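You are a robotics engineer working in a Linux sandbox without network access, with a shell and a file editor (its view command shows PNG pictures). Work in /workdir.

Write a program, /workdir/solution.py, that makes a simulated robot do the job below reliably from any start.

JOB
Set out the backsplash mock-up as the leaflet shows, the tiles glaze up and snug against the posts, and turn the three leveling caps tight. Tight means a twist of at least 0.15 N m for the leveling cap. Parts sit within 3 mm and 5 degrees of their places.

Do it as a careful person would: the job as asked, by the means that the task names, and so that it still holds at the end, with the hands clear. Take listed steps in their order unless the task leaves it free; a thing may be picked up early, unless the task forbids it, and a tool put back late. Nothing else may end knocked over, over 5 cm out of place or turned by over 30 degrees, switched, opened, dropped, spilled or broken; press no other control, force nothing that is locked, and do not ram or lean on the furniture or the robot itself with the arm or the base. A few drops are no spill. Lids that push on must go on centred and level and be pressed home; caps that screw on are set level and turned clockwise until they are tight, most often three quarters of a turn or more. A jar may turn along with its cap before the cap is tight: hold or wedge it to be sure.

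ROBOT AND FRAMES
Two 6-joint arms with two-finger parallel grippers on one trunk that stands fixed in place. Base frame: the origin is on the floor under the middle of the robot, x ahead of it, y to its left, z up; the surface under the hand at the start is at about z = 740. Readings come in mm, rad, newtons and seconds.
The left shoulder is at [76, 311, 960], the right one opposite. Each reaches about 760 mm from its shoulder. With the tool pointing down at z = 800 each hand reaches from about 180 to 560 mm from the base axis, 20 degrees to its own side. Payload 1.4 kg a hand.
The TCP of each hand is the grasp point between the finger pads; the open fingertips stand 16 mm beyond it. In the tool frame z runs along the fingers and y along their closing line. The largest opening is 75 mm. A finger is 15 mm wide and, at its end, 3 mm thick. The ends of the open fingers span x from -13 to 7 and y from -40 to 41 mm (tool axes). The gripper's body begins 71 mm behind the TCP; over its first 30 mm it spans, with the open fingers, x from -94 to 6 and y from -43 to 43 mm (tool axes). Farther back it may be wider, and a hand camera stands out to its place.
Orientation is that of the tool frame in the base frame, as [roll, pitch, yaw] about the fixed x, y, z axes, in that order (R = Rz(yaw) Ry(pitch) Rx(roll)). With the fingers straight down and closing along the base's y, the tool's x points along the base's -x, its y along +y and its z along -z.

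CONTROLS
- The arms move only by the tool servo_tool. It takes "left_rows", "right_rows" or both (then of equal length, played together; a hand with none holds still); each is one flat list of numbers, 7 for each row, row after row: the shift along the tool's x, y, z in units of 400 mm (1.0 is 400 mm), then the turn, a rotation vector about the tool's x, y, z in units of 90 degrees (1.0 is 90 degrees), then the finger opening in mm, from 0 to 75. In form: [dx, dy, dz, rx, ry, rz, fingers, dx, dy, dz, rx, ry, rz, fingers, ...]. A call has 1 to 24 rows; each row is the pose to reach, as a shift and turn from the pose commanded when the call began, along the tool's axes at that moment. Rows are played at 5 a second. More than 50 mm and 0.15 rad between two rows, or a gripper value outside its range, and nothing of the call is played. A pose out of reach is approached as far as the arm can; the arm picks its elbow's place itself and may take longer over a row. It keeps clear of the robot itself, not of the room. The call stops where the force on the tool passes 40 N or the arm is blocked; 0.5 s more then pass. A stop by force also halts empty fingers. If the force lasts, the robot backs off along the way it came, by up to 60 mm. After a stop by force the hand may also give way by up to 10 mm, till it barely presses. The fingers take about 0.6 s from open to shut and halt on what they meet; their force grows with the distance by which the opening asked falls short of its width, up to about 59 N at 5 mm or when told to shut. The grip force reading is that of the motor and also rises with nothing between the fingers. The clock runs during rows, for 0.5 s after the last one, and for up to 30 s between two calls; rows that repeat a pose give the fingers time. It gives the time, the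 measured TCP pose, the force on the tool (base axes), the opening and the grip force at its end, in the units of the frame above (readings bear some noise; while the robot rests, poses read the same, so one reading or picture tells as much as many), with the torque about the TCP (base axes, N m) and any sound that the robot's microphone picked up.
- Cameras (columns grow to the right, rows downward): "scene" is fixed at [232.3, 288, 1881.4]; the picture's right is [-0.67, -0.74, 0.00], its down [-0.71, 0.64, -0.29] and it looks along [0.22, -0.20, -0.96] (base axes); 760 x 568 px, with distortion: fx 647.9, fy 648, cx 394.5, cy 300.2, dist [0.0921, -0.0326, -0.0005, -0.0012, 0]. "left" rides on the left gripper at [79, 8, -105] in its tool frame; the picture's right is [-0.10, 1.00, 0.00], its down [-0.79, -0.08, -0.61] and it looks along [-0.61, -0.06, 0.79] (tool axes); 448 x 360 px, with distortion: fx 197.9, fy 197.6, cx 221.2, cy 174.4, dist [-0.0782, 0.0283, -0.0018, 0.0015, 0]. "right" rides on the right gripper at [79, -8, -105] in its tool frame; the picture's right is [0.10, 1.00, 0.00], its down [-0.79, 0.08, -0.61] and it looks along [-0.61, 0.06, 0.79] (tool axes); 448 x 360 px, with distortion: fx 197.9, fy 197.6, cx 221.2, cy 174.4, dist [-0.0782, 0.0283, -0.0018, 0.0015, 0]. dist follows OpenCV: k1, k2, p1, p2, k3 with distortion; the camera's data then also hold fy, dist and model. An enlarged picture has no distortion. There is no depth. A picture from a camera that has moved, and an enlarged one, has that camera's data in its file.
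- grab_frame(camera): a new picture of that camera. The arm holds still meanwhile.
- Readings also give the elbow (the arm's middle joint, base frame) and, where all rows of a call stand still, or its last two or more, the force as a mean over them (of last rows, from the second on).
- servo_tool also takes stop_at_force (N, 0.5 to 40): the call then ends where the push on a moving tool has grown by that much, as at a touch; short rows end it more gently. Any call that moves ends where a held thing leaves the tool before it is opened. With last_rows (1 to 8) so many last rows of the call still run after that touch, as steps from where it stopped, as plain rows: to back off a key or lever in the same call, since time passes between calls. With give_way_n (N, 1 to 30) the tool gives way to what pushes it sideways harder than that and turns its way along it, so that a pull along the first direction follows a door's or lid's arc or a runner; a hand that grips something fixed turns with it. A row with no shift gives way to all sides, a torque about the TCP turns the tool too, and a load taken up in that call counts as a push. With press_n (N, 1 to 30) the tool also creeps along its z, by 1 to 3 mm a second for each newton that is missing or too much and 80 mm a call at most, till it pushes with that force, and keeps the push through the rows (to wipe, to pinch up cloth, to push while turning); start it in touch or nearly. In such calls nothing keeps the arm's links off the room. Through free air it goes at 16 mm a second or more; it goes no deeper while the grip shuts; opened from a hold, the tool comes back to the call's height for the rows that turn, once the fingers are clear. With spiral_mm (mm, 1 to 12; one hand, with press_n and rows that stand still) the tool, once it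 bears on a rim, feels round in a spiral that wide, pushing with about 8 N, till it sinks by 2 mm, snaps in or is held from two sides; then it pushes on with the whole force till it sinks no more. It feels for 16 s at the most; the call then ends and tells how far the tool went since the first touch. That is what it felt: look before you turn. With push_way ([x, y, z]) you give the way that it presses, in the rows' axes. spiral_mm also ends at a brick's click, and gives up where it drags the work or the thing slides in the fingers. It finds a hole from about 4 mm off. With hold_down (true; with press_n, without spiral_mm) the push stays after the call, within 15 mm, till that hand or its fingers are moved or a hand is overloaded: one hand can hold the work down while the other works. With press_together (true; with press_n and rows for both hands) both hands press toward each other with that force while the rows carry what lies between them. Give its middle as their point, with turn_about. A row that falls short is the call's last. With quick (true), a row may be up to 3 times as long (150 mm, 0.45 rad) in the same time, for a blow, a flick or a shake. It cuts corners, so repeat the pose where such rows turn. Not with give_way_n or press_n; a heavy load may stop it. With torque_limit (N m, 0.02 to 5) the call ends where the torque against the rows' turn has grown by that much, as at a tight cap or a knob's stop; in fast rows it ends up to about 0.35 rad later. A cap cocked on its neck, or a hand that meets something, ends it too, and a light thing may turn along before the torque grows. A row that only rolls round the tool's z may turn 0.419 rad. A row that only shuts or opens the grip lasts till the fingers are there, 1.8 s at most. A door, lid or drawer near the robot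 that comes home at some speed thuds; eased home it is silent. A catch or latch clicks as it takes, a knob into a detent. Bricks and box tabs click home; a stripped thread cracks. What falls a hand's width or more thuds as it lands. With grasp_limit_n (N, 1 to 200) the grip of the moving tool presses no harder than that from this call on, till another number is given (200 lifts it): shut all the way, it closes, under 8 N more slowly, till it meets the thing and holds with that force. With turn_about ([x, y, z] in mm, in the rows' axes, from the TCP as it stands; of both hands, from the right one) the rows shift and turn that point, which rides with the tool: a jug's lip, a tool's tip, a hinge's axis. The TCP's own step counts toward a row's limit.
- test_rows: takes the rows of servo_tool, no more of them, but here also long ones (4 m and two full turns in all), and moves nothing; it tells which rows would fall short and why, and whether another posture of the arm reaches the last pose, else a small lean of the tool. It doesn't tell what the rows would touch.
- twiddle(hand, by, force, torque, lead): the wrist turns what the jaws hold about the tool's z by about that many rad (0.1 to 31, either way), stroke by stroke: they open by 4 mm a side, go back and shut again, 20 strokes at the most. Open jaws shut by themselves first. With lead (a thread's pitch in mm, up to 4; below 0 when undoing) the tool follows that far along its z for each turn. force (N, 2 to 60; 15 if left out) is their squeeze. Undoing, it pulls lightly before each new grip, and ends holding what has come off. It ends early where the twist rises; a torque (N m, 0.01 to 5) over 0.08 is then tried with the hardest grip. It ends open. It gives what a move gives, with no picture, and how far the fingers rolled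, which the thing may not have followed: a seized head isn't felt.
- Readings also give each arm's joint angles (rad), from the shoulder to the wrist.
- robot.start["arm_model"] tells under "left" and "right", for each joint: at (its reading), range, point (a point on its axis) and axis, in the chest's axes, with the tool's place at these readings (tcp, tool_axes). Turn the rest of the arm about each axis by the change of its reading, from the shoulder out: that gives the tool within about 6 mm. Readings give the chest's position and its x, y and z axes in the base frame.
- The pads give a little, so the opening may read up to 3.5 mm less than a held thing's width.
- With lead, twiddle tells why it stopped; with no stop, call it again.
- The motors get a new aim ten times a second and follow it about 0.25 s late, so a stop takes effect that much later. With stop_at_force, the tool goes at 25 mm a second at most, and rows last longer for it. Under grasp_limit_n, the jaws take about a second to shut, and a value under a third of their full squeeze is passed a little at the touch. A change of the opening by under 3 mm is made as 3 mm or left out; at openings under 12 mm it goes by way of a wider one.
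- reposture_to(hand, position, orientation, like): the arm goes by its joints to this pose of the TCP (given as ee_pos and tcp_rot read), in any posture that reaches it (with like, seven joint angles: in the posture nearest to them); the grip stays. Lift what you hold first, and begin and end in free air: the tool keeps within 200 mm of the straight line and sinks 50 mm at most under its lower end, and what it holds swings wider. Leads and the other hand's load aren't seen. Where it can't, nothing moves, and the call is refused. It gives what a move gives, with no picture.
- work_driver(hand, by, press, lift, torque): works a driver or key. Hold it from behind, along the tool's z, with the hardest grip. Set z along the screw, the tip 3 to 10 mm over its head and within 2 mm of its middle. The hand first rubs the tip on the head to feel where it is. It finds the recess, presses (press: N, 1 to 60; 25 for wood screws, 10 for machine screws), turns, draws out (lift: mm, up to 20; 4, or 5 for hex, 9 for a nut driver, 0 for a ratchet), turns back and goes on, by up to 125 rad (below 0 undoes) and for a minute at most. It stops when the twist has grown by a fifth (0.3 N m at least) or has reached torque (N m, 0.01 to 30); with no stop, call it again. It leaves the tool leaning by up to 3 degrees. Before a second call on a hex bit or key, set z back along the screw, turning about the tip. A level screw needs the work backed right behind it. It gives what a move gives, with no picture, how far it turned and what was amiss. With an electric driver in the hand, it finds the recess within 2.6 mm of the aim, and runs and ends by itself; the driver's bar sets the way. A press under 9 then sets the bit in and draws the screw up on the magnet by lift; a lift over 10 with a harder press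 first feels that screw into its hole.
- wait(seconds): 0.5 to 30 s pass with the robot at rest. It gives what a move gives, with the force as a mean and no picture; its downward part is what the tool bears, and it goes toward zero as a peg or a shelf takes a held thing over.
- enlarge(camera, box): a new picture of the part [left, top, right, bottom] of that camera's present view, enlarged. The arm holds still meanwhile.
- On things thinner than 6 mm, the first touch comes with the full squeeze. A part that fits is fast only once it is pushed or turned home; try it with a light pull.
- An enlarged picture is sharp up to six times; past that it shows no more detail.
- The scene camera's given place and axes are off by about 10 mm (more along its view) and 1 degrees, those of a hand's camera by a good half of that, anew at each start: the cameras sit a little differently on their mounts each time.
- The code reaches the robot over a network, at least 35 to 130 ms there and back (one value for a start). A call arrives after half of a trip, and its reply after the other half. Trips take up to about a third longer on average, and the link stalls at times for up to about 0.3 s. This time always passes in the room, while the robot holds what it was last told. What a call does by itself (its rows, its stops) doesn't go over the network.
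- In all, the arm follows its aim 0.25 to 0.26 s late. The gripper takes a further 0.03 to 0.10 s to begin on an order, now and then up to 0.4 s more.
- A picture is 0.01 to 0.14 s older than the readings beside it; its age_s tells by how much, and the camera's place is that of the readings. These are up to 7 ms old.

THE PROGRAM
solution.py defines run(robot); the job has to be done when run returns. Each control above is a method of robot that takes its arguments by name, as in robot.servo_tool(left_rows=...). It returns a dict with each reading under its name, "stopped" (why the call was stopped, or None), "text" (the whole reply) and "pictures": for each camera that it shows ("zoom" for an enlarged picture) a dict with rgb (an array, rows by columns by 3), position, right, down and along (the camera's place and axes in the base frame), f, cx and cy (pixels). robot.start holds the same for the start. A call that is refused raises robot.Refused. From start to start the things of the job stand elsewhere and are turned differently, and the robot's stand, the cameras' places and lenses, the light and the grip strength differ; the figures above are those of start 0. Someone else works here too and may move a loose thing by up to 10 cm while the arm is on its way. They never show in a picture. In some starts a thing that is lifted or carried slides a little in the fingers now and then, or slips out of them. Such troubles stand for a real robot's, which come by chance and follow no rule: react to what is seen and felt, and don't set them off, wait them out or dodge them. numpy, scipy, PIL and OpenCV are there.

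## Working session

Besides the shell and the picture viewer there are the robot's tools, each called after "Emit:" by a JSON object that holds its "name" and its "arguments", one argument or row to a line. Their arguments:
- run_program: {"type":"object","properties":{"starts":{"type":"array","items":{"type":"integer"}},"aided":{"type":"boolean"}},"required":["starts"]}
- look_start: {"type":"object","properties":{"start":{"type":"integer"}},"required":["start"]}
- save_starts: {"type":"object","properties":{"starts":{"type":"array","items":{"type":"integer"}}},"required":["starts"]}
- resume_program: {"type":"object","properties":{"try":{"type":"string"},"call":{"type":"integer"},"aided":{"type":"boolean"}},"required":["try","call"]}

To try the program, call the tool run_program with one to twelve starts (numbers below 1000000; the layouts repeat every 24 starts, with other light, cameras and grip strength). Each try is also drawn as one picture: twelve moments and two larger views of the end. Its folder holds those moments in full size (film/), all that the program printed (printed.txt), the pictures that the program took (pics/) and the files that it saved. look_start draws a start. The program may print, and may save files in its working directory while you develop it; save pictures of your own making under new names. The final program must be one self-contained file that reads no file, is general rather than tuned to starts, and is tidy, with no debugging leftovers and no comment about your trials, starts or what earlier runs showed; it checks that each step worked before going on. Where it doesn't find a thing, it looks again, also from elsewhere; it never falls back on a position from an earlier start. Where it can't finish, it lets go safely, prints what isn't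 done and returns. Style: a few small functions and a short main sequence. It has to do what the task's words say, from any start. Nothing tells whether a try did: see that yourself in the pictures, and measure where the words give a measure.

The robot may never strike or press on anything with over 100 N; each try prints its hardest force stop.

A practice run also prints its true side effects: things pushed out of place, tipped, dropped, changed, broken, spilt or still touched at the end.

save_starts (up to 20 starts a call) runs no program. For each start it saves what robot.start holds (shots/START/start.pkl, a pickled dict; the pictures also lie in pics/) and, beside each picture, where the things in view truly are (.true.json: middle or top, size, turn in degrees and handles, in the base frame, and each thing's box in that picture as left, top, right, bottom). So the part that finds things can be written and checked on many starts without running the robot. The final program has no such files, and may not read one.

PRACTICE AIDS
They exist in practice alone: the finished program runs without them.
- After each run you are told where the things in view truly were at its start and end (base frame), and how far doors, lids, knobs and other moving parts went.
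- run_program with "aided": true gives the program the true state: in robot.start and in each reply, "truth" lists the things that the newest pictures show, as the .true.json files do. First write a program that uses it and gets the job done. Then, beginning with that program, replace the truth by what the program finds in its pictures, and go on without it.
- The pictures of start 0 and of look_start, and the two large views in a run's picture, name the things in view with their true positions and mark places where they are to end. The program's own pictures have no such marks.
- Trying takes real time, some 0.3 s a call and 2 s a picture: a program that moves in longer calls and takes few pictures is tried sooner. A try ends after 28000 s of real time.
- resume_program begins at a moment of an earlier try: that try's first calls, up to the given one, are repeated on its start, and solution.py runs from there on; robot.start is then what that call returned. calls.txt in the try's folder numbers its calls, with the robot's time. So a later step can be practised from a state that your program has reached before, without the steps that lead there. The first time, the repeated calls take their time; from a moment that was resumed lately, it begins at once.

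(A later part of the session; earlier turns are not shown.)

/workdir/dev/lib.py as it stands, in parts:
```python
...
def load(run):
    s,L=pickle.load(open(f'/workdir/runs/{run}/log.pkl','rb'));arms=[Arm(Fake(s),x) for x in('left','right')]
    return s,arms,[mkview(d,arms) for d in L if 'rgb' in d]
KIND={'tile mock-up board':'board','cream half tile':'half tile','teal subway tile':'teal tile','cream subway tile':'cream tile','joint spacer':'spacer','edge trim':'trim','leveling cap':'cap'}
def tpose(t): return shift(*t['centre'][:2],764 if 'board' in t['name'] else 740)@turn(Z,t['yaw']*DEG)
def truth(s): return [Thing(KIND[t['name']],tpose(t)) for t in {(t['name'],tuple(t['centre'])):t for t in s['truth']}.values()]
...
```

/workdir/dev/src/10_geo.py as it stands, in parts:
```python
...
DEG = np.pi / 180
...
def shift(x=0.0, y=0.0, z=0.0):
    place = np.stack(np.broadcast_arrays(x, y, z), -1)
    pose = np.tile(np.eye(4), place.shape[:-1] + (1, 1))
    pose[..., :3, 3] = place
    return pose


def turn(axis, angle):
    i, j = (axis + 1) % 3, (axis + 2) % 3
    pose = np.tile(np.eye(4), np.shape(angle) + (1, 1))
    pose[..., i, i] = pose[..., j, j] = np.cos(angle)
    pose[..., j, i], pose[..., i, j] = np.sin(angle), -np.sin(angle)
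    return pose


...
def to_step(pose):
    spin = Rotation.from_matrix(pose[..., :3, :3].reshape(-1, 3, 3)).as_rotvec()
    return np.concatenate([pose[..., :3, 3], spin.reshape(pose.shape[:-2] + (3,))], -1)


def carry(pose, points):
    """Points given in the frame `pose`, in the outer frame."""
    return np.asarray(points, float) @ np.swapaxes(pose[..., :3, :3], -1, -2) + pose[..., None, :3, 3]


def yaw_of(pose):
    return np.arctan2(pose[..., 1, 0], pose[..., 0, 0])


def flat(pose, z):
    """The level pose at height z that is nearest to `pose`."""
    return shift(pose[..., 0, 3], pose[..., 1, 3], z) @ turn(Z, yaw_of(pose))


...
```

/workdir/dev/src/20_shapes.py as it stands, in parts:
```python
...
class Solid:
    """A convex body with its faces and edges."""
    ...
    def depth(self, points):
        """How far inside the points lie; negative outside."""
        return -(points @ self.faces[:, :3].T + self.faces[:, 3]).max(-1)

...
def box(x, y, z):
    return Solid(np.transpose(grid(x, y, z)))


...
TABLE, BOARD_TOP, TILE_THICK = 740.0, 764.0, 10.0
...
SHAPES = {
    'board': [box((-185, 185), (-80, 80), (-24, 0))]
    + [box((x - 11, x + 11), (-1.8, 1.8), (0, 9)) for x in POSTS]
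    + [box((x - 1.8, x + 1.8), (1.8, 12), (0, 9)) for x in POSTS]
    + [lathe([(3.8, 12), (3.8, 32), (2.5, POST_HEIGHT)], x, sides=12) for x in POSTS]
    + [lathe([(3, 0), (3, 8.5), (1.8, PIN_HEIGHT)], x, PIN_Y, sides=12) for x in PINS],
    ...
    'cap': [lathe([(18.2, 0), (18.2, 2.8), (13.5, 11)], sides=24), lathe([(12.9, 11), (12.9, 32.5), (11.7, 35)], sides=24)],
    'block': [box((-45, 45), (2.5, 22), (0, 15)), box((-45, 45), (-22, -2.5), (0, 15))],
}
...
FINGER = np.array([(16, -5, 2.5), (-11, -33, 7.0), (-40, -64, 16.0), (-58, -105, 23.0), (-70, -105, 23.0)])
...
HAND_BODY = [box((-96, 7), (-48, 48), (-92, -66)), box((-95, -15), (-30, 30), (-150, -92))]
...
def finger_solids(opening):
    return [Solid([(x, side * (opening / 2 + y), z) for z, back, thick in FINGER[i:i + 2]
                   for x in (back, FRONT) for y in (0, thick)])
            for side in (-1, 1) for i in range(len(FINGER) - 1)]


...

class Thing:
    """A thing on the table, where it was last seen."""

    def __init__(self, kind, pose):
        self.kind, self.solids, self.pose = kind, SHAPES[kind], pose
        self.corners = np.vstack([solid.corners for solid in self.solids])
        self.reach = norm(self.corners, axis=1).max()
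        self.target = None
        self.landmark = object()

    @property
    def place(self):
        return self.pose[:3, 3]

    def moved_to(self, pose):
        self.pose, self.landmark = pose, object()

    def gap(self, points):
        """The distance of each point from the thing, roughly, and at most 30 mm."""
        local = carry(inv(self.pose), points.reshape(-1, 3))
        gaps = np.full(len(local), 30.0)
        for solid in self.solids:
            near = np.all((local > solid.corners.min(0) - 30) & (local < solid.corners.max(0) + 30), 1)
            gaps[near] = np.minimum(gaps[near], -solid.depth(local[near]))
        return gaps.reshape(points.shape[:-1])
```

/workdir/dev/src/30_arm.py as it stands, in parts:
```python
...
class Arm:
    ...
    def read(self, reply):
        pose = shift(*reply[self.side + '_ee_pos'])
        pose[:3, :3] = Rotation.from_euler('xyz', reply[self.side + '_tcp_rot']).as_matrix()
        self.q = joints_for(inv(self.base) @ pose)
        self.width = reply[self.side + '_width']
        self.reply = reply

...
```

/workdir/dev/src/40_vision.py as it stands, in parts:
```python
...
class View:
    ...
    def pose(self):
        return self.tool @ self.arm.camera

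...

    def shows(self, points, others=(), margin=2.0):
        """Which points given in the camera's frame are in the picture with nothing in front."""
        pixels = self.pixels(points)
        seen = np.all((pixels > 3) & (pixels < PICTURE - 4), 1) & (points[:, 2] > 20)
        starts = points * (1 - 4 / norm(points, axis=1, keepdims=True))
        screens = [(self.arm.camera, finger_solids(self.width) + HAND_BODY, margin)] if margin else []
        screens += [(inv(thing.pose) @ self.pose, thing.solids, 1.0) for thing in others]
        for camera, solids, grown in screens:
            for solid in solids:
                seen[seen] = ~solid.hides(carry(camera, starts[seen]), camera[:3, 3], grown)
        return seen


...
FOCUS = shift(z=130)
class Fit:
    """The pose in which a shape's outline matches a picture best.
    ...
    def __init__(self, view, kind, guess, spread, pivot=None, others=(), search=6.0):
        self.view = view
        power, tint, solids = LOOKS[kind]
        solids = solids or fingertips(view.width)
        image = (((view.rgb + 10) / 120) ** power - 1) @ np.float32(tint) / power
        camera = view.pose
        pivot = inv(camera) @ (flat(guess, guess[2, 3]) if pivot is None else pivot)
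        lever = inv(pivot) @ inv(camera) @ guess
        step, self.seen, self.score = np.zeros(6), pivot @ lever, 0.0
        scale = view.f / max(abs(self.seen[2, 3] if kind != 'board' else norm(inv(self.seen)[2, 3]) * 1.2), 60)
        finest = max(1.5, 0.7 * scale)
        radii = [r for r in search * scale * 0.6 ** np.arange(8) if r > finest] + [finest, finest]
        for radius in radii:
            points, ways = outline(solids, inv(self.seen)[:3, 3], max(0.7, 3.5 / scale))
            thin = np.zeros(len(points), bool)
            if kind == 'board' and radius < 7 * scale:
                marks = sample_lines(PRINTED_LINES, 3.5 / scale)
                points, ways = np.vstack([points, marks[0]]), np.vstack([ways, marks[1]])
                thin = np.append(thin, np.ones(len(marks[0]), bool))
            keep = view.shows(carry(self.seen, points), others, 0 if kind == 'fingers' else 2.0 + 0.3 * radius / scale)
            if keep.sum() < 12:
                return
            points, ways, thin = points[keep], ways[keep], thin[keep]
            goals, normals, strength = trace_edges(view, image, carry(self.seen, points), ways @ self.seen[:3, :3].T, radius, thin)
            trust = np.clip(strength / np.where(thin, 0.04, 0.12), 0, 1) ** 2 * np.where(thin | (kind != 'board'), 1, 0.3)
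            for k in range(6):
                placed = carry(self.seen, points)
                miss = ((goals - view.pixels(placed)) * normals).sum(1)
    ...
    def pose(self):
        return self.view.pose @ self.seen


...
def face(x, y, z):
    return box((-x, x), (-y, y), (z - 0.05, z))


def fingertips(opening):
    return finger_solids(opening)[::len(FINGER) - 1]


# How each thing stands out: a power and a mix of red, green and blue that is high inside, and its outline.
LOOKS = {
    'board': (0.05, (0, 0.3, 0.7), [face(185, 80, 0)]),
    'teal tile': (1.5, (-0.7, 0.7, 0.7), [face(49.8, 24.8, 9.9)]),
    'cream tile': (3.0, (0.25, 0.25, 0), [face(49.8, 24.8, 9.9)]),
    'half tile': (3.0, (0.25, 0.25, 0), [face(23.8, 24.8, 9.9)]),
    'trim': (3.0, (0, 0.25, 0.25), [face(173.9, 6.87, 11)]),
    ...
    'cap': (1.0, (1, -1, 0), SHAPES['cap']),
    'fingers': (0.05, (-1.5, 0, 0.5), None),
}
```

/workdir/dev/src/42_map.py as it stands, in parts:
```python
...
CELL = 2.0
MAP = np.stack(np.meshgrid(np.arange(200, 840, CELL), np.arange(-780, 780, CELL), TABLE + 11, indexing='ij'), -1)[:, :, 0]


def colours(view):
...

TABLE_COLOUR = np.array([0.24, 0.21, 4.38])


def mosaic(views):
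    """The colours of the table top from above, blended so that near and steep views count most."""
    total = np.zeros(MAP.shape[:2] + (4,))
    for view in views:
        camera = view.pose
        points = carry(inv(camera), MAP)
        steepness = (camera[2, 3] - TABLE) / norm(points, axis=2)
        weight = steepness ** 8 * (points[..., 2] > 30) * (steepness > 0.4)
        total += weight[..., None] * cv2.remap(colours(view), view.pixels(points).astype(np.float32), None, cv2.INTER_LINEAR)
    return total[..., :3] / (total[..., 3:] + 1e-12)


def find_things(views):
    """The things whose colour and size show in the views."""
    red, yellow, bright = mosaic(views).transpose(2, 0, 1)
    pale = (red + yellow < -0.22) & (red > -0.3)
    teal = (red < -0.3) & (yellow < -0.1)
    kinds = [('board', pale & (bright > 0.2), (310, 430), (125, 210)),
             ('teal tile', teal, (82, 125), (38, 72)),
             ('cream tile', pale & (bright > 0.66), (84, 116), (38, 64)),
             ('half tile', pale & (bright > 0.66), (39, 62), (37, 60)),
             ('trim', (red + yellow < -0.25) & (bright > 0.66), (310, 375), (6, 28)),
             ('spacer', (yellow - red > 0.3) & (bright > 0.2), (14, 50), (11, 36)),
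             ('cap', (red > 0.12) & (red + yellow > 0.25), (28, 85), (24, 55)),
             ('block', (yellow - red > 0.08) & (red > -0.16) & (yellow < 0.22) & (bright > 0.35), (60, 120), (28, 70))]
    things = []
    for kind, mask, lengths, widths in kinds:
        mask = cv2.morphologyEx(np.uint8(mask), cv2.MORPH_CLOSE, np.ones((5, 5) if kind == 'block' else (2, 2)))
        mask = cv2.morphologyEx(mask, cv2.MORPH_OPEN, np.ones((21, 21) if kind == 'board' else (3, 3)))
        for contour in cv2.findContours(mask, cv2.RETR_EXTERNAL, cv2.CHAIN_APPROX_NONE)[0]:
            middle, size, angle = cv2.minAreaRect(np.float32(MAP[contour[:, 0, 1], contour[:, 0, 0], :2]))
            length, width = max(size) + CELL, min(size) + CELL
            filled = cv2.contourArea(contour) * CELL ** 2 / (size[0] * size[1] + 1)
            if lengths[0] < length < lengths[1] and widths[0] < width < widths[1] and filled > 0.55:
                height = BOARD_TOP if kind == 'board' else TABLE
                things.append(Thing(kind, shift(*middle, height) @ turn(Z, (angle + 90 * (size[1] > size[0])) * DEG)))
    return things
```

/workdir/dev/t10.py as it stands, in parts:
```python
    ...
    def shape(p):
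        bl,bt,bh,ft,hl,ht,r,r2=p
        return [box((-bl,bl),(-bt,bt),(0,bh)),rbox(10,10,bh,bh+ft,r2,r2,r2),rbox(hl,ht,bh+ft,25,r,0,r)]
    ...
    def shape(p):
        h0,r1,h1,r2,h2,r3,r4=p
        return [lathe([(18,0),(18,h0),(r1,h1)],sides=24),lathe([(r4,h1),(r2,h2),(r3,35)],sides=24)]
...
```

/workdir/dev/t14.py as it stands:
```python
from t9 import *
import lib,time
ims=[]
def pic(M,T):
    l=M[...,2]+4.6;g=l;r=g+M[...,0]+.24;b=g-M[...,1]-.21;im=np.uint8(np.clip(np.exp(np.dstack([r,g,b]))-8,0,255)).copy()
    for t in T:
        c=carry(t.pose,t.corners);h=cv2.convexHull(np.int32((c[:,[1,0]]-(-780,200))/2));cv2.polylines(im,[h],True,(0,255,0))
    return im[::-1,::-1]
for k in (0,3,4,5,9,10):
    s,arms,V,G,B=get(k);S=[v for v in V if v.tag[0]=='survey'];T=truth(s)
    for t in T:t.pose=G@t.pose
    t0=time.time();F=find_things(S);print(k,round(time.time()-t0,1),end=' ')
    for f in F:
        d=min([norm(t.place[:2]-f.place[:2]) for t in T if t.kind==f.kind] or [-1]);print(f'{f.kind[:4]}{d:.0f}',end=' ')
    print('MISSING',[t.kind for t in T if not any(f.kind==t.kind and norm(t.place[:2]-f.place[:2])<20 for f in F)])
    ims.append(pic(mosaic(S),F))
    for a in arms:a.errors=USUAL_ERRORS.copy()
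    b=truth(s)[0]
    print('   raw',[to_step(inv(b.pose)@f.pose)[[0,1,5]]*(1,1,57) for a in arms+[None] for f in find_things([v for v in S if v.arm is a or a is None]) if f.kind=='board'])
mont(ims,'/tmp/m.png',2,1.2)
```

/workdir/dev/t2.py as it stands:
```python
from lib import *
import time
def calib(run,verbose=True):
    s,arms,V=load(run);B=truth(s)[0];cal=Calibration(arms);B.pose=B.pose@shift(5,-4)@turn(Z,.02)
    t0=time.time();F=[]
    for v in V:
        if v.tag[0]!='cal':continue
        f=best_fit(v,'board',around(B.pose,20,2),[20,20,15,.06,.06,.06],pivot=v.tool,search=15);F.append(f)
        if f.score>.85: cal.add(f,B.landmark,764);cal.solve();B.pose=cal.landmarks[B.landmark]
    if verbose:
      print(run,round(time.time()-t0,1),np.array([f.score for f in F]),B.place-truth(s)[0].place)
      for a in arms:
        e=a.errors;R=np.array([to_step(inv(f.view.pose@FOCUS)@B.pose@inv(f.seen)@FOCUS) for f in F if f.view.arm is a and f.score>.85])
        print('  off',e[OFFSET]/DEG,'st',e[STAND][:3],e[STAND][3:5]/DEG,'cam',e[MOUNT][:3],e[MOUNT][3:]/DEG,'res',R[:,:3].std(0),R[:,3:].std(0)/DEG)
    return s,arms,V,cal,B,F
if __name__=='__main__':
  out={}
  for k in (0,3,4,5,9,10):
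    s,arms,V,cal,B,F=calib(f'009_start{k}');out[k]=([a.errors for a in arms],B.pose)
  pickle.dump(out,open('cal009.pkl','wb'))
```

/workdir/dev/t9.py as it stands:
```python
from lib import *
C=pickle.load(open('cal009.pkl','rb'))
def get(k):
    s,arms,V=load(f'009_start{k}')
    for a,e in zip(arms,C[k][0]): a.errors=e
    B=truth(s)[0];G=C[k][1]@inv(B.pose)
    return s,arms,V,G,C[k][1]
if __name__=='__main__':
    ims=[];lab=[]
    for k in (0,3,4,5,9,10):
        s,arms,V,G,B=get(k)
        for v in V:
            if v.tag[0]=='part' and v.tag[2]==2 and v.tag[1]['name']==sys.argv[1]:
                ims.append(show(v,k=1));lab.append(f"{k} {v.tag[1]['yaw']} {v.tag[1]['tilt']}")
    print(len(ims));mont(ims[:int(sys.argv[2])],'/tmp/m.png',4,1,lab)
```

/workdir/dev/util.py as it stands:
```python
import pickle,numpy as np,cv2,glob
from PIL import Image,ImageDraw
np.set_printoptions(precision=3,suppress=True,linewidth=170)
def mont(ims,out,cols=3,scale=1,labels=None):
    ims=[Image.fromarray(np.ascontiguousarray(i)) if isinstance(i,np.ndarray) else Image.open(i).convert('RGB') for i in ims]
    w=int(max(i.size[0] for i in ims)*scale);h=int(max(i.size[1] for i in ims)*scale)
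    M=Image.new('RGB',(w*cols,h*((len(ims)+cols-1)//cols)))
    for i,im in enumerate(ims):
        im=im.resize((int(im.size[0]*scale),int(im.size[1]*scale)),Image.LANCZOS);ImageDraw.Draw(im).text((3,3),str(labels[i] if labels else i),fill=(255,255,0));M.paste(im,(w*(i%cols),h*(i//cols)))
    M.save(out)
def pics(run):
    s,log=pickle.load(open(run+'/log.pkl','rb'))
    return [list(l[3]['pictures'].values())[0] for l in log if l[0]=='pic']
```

View /tmp/m.png

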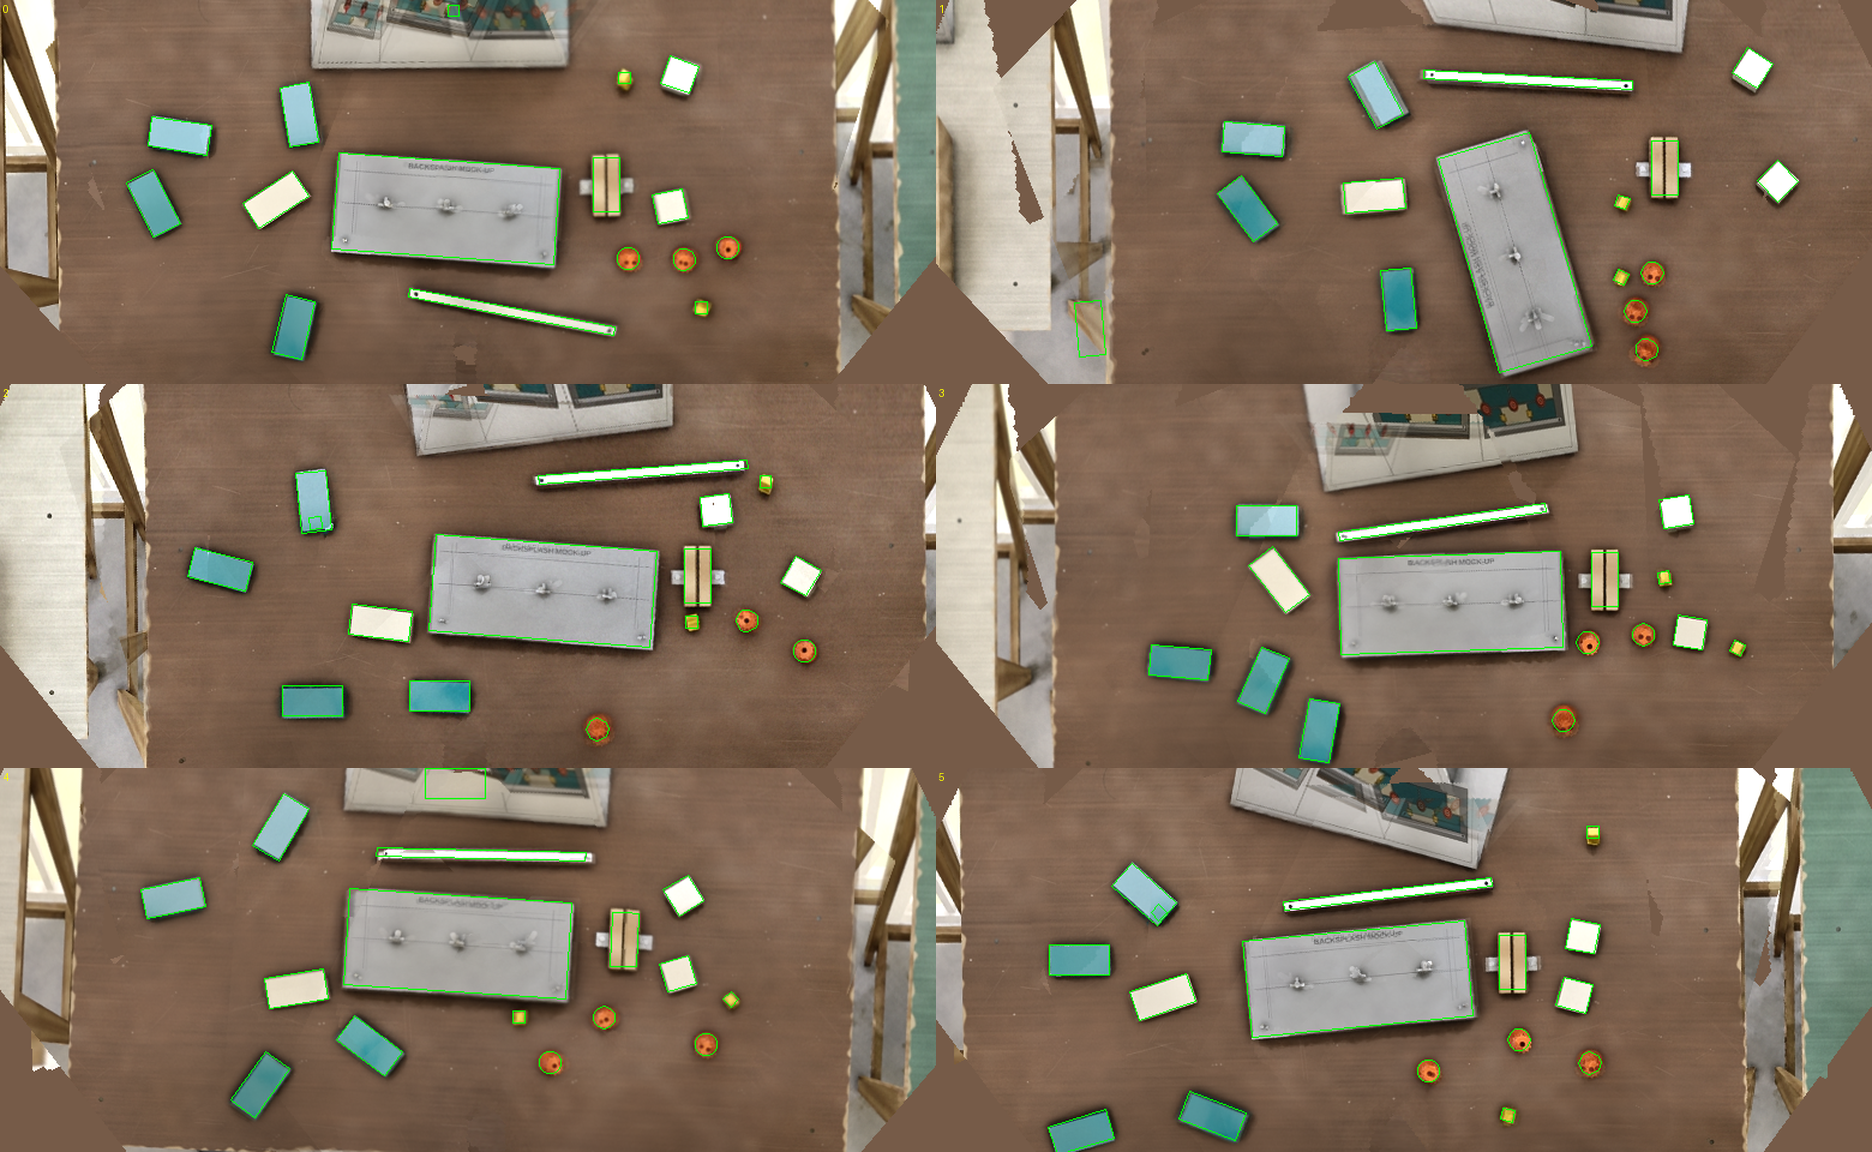

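```bash
cd /workdir/dev; cat > t15.py <<'E'
from t2 import *
import lib
for p,t,sz in((.05,(0,.3,.7),0),(2,(0,.25,.5),0),(2,(0,.25,.5),.3),(2,(0,.25,.5),.6)):
    lib.LOOKS['board']=(p,t,[face(185-sz,80-sz,0)]);R=[];M=[];S=[];Zs=[]
    for k in (0,3,5,10):
        s,arms,V,cal,B,F=calib(f'009_start{k}',False);S+=[f.score for f in F]
        R+=[to_step(inv(f.view.pose@FOCUS)@B.pose@inv(f.seen)@FOCUS) for f in F if f.score>.85]
        M+=[np.median(f.miss[~f.thin&f.hits]) for f in F]
        G=B.pose@inv(truth(s)[0].pose)
        for v in V:
            if v.tag[0]=='part' and v.tag[2]==2 and 'subway' in v.tag[1]['name']:
                Zs.append(Fit(v,KIND[v.tag[1]['name']],flat(G@tpose(v.tag[1]),740),[8,8,6,.02,.02,.2],search=10).pose[2,3]-740)
    print(p,sz,np.sort(S)[:5],np.std(R,0)*[1,1,1,57,57,57],np.mean(M).round(2),np.mean(Zs).round(2),np.std(Zs).round(2))
E
python3 t15.py
```

```text
0.05 0 [0.71 0.91 0.91 0.94 0.95] [0.66 0.55 0.87 0.17 0.15 0.15] 0.03 0.86 1.3
2 0 [0.73 0.88 0.9  0.94 0.95] [0.59 0.51 0.58 0.15 0.13 0.12] 0.17 1.3 1.24
2 0.3 [0.73 0.89 0.89 0.9  0.94] [0.66 0.52 0.64 0.16 0.14 0.13] 0.08 0.73 1.15
2 0.6 [0.85 0.88 0.89 0.9  0.91] [0.75 0.57 0.76 0.19 0.17 0.15] -0.0 0.17 1.15
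```

```bash
cd /workdir/dev; python3 - <<'E'
s=open('src/40_vision.py').read()
s=s.replace("'board': (0.05, (0, 0.3, 0.7), [face(185, 80, 0)])","'board': (2.0, (0, 0.25, 0.5), [face(184.7, 79.7, 0)])")
s=s.replace("    'fingers': (0.05, (-1.5, 0, 0.5), None),\n","").replace("        solids = solids or fingertips(view.width)\n","")
s=s.replace("others, 0 if kind == 'fingers' else 2.0 + 0.3 * radius / scale)","others, 2.0 + 0.3 * radius / scale)")
s=s.replace('''def fingertips(opening):
    return finger_solids(opening)[::len(FINGER) - 1]


''','')
s=s.replace("""        screens = [(self.arm.camera, finger_solids(self.width) + HAND_BODY, margin)] if margin else []
        screens += [(inv(thing.pose) @ self.pose, thing.solids, 1.0) for thing in others]
""","""        screens = [(self.arm.camera, finger_solids(self.width) + HAND_BODY, margin)]
        screens += [(inv(thing.pose) @ self.pose, thing.solids, hidden_by) for thing in others]
""").replace("def shows(self, points, others=(), margin=2.0):","def shows(self, points, others=(), margin=2.0, hidden_by=1.0):")
s=s.replace("others, 2.0 + 0.3 * radius / scale)","others, 2.0 + 0.3 * radius / scale, 3.0 if kind == 'board' else 0.3)")
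open('src/40_vision.py','w').write(s)

s=open('src/42_map.py').read()
s=s.replace("np.arange(200, 840, CELL)","np.arange(150, 850, CELL)")
s=s.replace("\n\nTABLE_COLOUR = np.array([0.24, 0.21, 4.38])\n","").replace("[:, :, 0]\n","[:, :, 0]\nTABLE_COLOUR = np.array([0.24, 0.21, 4.38])\n",1)
s=s.replace("    return total[..., :3] / (total[..., 3:] + 1e-12)\n","    return total[..., :3] / np.where(total[..., 3:] > 0, total[..., 3:], np.nan)\n")
s=s[:s.index("def find_things")]+'''def patches(mask, finest):
    """The outlines, in the table's frame, of the patches of a mask that are at least so many cells wide."""
    mask = cv2.morphologyEx(np.uint8(mask), cv2.MORPH_OPEN, np.ones((finest, finest)))
    contours = cv2.findContours(mask, cv2.RETR_EXTERNAL, cv2.CHAIN_APPROX_NONE)[0]
    return [np.float32(MAP[contour[:, 0, 1], contour[:, 0, 0], :2]) for contour in contours]


def prism(outline, low, high):
    corners = cv2.approxPolyDP(cv2.convexHull(outline), 5, True)[:, 0]
    return Solid([(x, y, z) for x, y in corners for z in (low, high)])


def read_map(views):
    """The table top, and the things on it whose colour and size show in the views."""
    red, yellow, bright = mosaic(views).transpose(2, 0, 1)
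    brown = (np.abs(red) < 0.11) & (np.abs(yellow) < 0.16) & (bright < 0.4)
    pale = (red + yellow < -0.22) & (red > -0.3)
    top = prism(max(patches(brown, 15), key=cv2.contourArea), 0, 2000)
    things = [Thing('leaflet', np.eye(4), [prism(patch, TABLE, TABLE + 300)])
              for patch in patches((red + yellow < -0.2) | (red + yellow > 0.25), 11)
              if patch[:, 0].max() > 800 and patch[:, 0].min() > 600 and np.ptp(patch[:, 1]) > 150]
    for kind, mask, lengths, widths in (
            ('board', pale & (bright > 0.2), (310, 430), (125, 210)),
            ('teal tile', (red < -0.3) & (yellow < -0.1), (82, 125), (38, 72)),
            ('cream tile', pale & (bright > 0.66), (84, 116), (38, 64)),
            ('half tile', pale & (bright > 0.66), (39, 62), (37, 60)),
            ('trim', (red + yellow < -0.25) & (bright > 0.66), (310, 375), (6, 28)),
            ('spacer', (yellow - red > 0.3) & (yellow > 0.1) & (bright > 0.2), (14, 50), (11, 36)),
            ('cap', (red > 0.12) & (red + yellow > 0.25), (28, 85), (24, 55)),
            ('block', (yellow - red > 0.08) & (red > -0.16) & (yellow < 0.22) & (bright > 0.35), (60, 120), (28, 70))):
        mask = cv2.morphologyEx(np.uint8(mask), cv2.MORPH_CLOSE, np.ones((5, 5) if kind == 'block' else (1, 1)))
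        for patch in patches(mask, 21 if kind == 'board' else 3):
            middle, size, angle = cv2.minAreaRect(patch)
            pose = shift(*middle, BOARD_TOP if kind == 'board' else TABLE) @ turn(Z, (angle + 90 * (size[1] > size[0])) * DEG)
            sized = lengths[0] < max(size) + CELL < lengths[1] and widths[0] < min(size) + CELL < widths[1]
            if (sized and cv2.contourArea(patch) > 0.55 * size[0] * size[1] and top.depth(pose[:3, 3]) > 10
                    and all(thing.gap(pose[:3, 3]) > 0 for thing in things if thing.kind == 'leaflet')):
                things.append(Thing(kind, pose))
    return top, things

'''
open('src/42_map.py','w').write(s)

s=open('src/20_shapes.py').read()
s=s[:s.index("class Thing:")]+'''class Thing:
    """A thing on the table, where it was last seen."""

    def __init__(self, kind, pose, solids=None):
        self.kind, self.pose, self.solids = kind, pose, solids or SHAPES[kind]
        self.corners = np.vstack([solid.corners for solid in self.solids])
        self.slot = None

    @property
    def place(self):
        return self.pose[:3, 3]

    def gap(self, points):
        """The distance of each point from the thing, roughly, and at most 60 mm."""
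        local = carry(inv(self.pose), points.reshape(-1, 3))
        gaps = np.full(len(local), 60.0)
        near = np.all((local > self.corners.min(0) - 60) & (local < self.corners.max(0) + 60), 1)
        if near.any():
            gaps[near] = np.min([-solid.depth(local[near]) for solid in self.solids], 0).clip(max=60)
        return gaps.reshape(points.shape[:-1])

'''
s=s.replace("'block': [box((-45, 45), (2.5, 22), (0, 15)), box((-45, 45), (-22, -2.5), (0, 15))],","'block': [box((-50, 50), (-23, 23), (0, 20)), box((-12, 12), (-45, 45), (0, 7))],")
open('src/20_shapes.py','w').write(s)
E
sed -i 's/find_things(S)/read_map(S)[1]/; s/find_things(\(\[v for v in S if v.arm is a or a is None\]\))/read_map(\1)[1]/; s/(-780,200)/(-780,150)/' t14.py; python3 t14.py 2>&1 | grep -v Warn; python3 - <<'E'
import sys;sys.path.insert(0,'/workdir/dev')
import os;os.chdir('/workdir/dev')
from t9 import *
for k in (0,3,4,5,9,10):
    s,arms,V,G,B=get(k);top,T=read_map([v for v in V if v.tag[0]=='survey'])
    print(k,top.corners.min(0),top.corners.max(0),[(t.corners.min(0),t.corners.max(0)) for t in T if t.kind=='leaflet'],[(t.place,yaw_of(t.pose)) for t in T if t.kind=='block'])
E
```

```text
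  l=M[...,2]+4.6;g=l;r=g+M[...,0]+.24;b=g-M[...,1]-.21;im=np.uint8(np.clip(np.exp(np.dstack([r,g,b]))-8,0,255)).copy()
0 0.8 leaf-1 boar2 teal3 teal3 teal2 teal3 crea2 half1 half2 trim1 spac7 spac2 cap2 cap1 cap3 bloc-1 MISSING []
   raw [array([  -4.97,   -5.7 , -178.73]), array([  17.89,  -10.35, -178.34]), array([  3.77,  -9.26, 178.78])]
3 0.7 leaf-1 boar2 teal5 teal2 teal4 teal3 crea2 half7 half5 trim5 spac1 spac2 cap2 cap4 cap4 bloc-1 MISSING []
   raw [array([ 2.06,  3.98, -0.05]), array([ 2.23,  4.06, -0.52])]
4 0.7 leaf-1 boar2 teal7 teal5 teal3 teal2 crea2 half2 half2 trim7 spac8 spac2 cap3 cap3 cap4 bloc-1 MISSING []
   raw [array([   7.07,    6.66, -178.95]), array([  6.93,   1.97, 177.51]), array([  5.36,   2.57, 177.51])]
5 0.8 leaf-1 boar3 teal5 teal2 teal2 teal2 crea4 half3 half2 trim1 spac2 spac3 cap2 cap1 cap3 bloc-1 MISSING []
   raw [array([ 23.6 ,   9.61, 178.83]), array([ -0.91,   9.93, 177.96]), array([  6.97,   8.95, 177.98])]
9 0.7 leaf-1 boar5 teal8 teal8 teal2 teal4 crea5 half6 half5 trim1 spac5 spac0 cap2 cap7 cap1 bloc-1 MISSING []
   raw [array([-14.96,   5.39, 178.91]), array([ -31.86,   -8.56, -178.08]), array([ -20.14,    7.65, -178.08])]
10 0.8 leaf-1 boar3 teal4 teal2 teal5 teal5 crea3 half4 half3 trim1 spac8 spac3 cap1 cap4 cap1 bloc-1 MISSING []
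   raw [array([   7.03,    6.03, -177.55]), array([  7.49,   3.86, 177.55]), array([  2.56,  -0.69, 178.4 ])]
0 [ 150. -616.    0.] [ 848.  688. 2000.] [(array([ 726., -170.,  740.]), array([ 848.,  260., 1040.]))] [(array([ 531., -231.,  740.]), np.float64(3.141592653589793))]
3 [ 178. -780.    0.] [ 848.  486. 2000.] [(array([ 754., -474.,  740.]), array([ 848.,  -34., 1040.]))] [(array([ 560., -435.,  740.]), np.float64(3.141592653589793))]
4 [ 150. -762.    0.] [ 848.  538. 2000.] [(array([ 722., -342.,  740.]), array([ 848.,  102., 1040.]))] [(array([ 519., -383.,  740.]), np.float64(3.141592653589793))]
5 [ 150. -714.    0.] [ 848.  582. 2000.] [(array([ 662., -288.,  740.]), array([ 848.,  164., 1040.]))] [(array([ 513., -335.,  740.]), np.float64(3.141592653589793))]
9 [ 158. -654.    0.] [ 848.  660. 2000.] [(array([ 746., -240.,  740.]), array([ 848.,  204., 1040.]))] [(array([ 553.91, -261.16,  740.  ]), np.float64(3.0999501352047694))]
10 [ 150. -568.    0.] [ 848.  736. 2000.] [(array([ 676., -176.,  740.]), array([ 848.,  284., 1040.]))] [(array([ 515., -181.,  740.]), np.float64(3.141592653589793))]
```

```bash
cd /workdir/dev; python3 - <<'E'
from lib import *
for k in (0,3,4,5,9,10):
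    s,arms,V=load(f'009_start{k}')
    for a in arms:
        W=[v for v in V if v.arm is a and v.tag[0]!='fingers' and v.tag[-1]!=2]
        R=np.array([(v.q-v.d['aim'])/DEG for v in W]);S=np.array([v.sense for v in W])
        print(k,a.side[0],'mean',R.mean(0),'sd',R.std(0),'along sense',(R*S).mean(0))
E
```

```text
0 l mean [ 0.02 -0.1   0.3  -0.09 -0.02  0.03] sd [0.13 0.43 0.69 0.4  0.13 0.19] along sense [-0.08  0.07  0.11 -0.01 -0.03  0.04]
0 r mean [-0.04  0.27 -0.2   0.13  0.01 -0.01] sd [0.14 0.32 0.72 0.45 0.22 0.22] along sense [-0.    0.06  0.22  0.04 -0.04  0.01]
3 l mean [ 0.03  0.32  0.    0.02 -0.02 -0.08] sd [0.08 0.31 0.55 0.3  0.23 0.12] along sense [-0.03 -0.12  0.1   0.05 -0.02 -0.05]
3 r mean [ 0.01  0.03  0.07 -0.07  0.03  0.04] sd [0.11 0.19 0.22 0.15 0.17 0.14] along sense [-0.06  0.01  0.09  0.04 -0.02  0.02]
4 l mean [ 0.05  0.06  0.24 -0.09 -0.01 -0.05] sd [0.1  0.35 0.43 0.28 0.19 0.13] along sense [-0.06 -0.13  0.05  0.03  0.05 -0.03]
4 r mean [ 0.02  0.05  0.07 -0.09 -0.08  0.04] sd [0.14 0.25 0.34 0.25 0.18 0.19] along sense [-0.03 -0.02  0.05  0.13  0.11  0.07]
5 l mean [ 0.03  0.02  0.37 -0.1   0.04 -0.04] sd [0.1  0.24 0.46 0.27 0.16 0.1 ] along sense [ 0.01 -0.01  0.04  0.01  0.02 -0.03]
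5 r mean [ 0.01  0.04  0.21 -0.09  0.01 -0.05] sd [0.11 0.28 0.39 0.32 0.16 0.16] along sense [-0.06 -0.04  0.16  0.18  0.01 -0.  ]
9 l mean [ 0.01  0.24 -0.15  0.26 -0.02 -0.02] sd [0.11 0.79 1.03 0.64 0.15 0.21] along sense [0.   0.46 0.62 0.32 0.04 0.09]
9 r mean [ 0.03  0.13  0.1  -0.03 -0.01  0.05] sd [0.07 0.31 0.35 0.26 0.17 0.17] along sense [-0.02 -0.15  0.06 -0.07 -0.02  0.05]
10 l mean [ 0.02  0.18  0.12 -0.01  0.    0.  ] sd [0.11 0.28 0.4  0.24 0.18 0.17] along sense [-0.04 -0.08 -0.02  0.05  0.03 -0.01]
10 r mean [0.03 0.14 0.06 0.05 0.03 0.01] sd [0.11 0.22 0.33 0.21 0.22 0.15] along sense [-0.06 -0.02  0.13  0.04  0.04  0.07]
```

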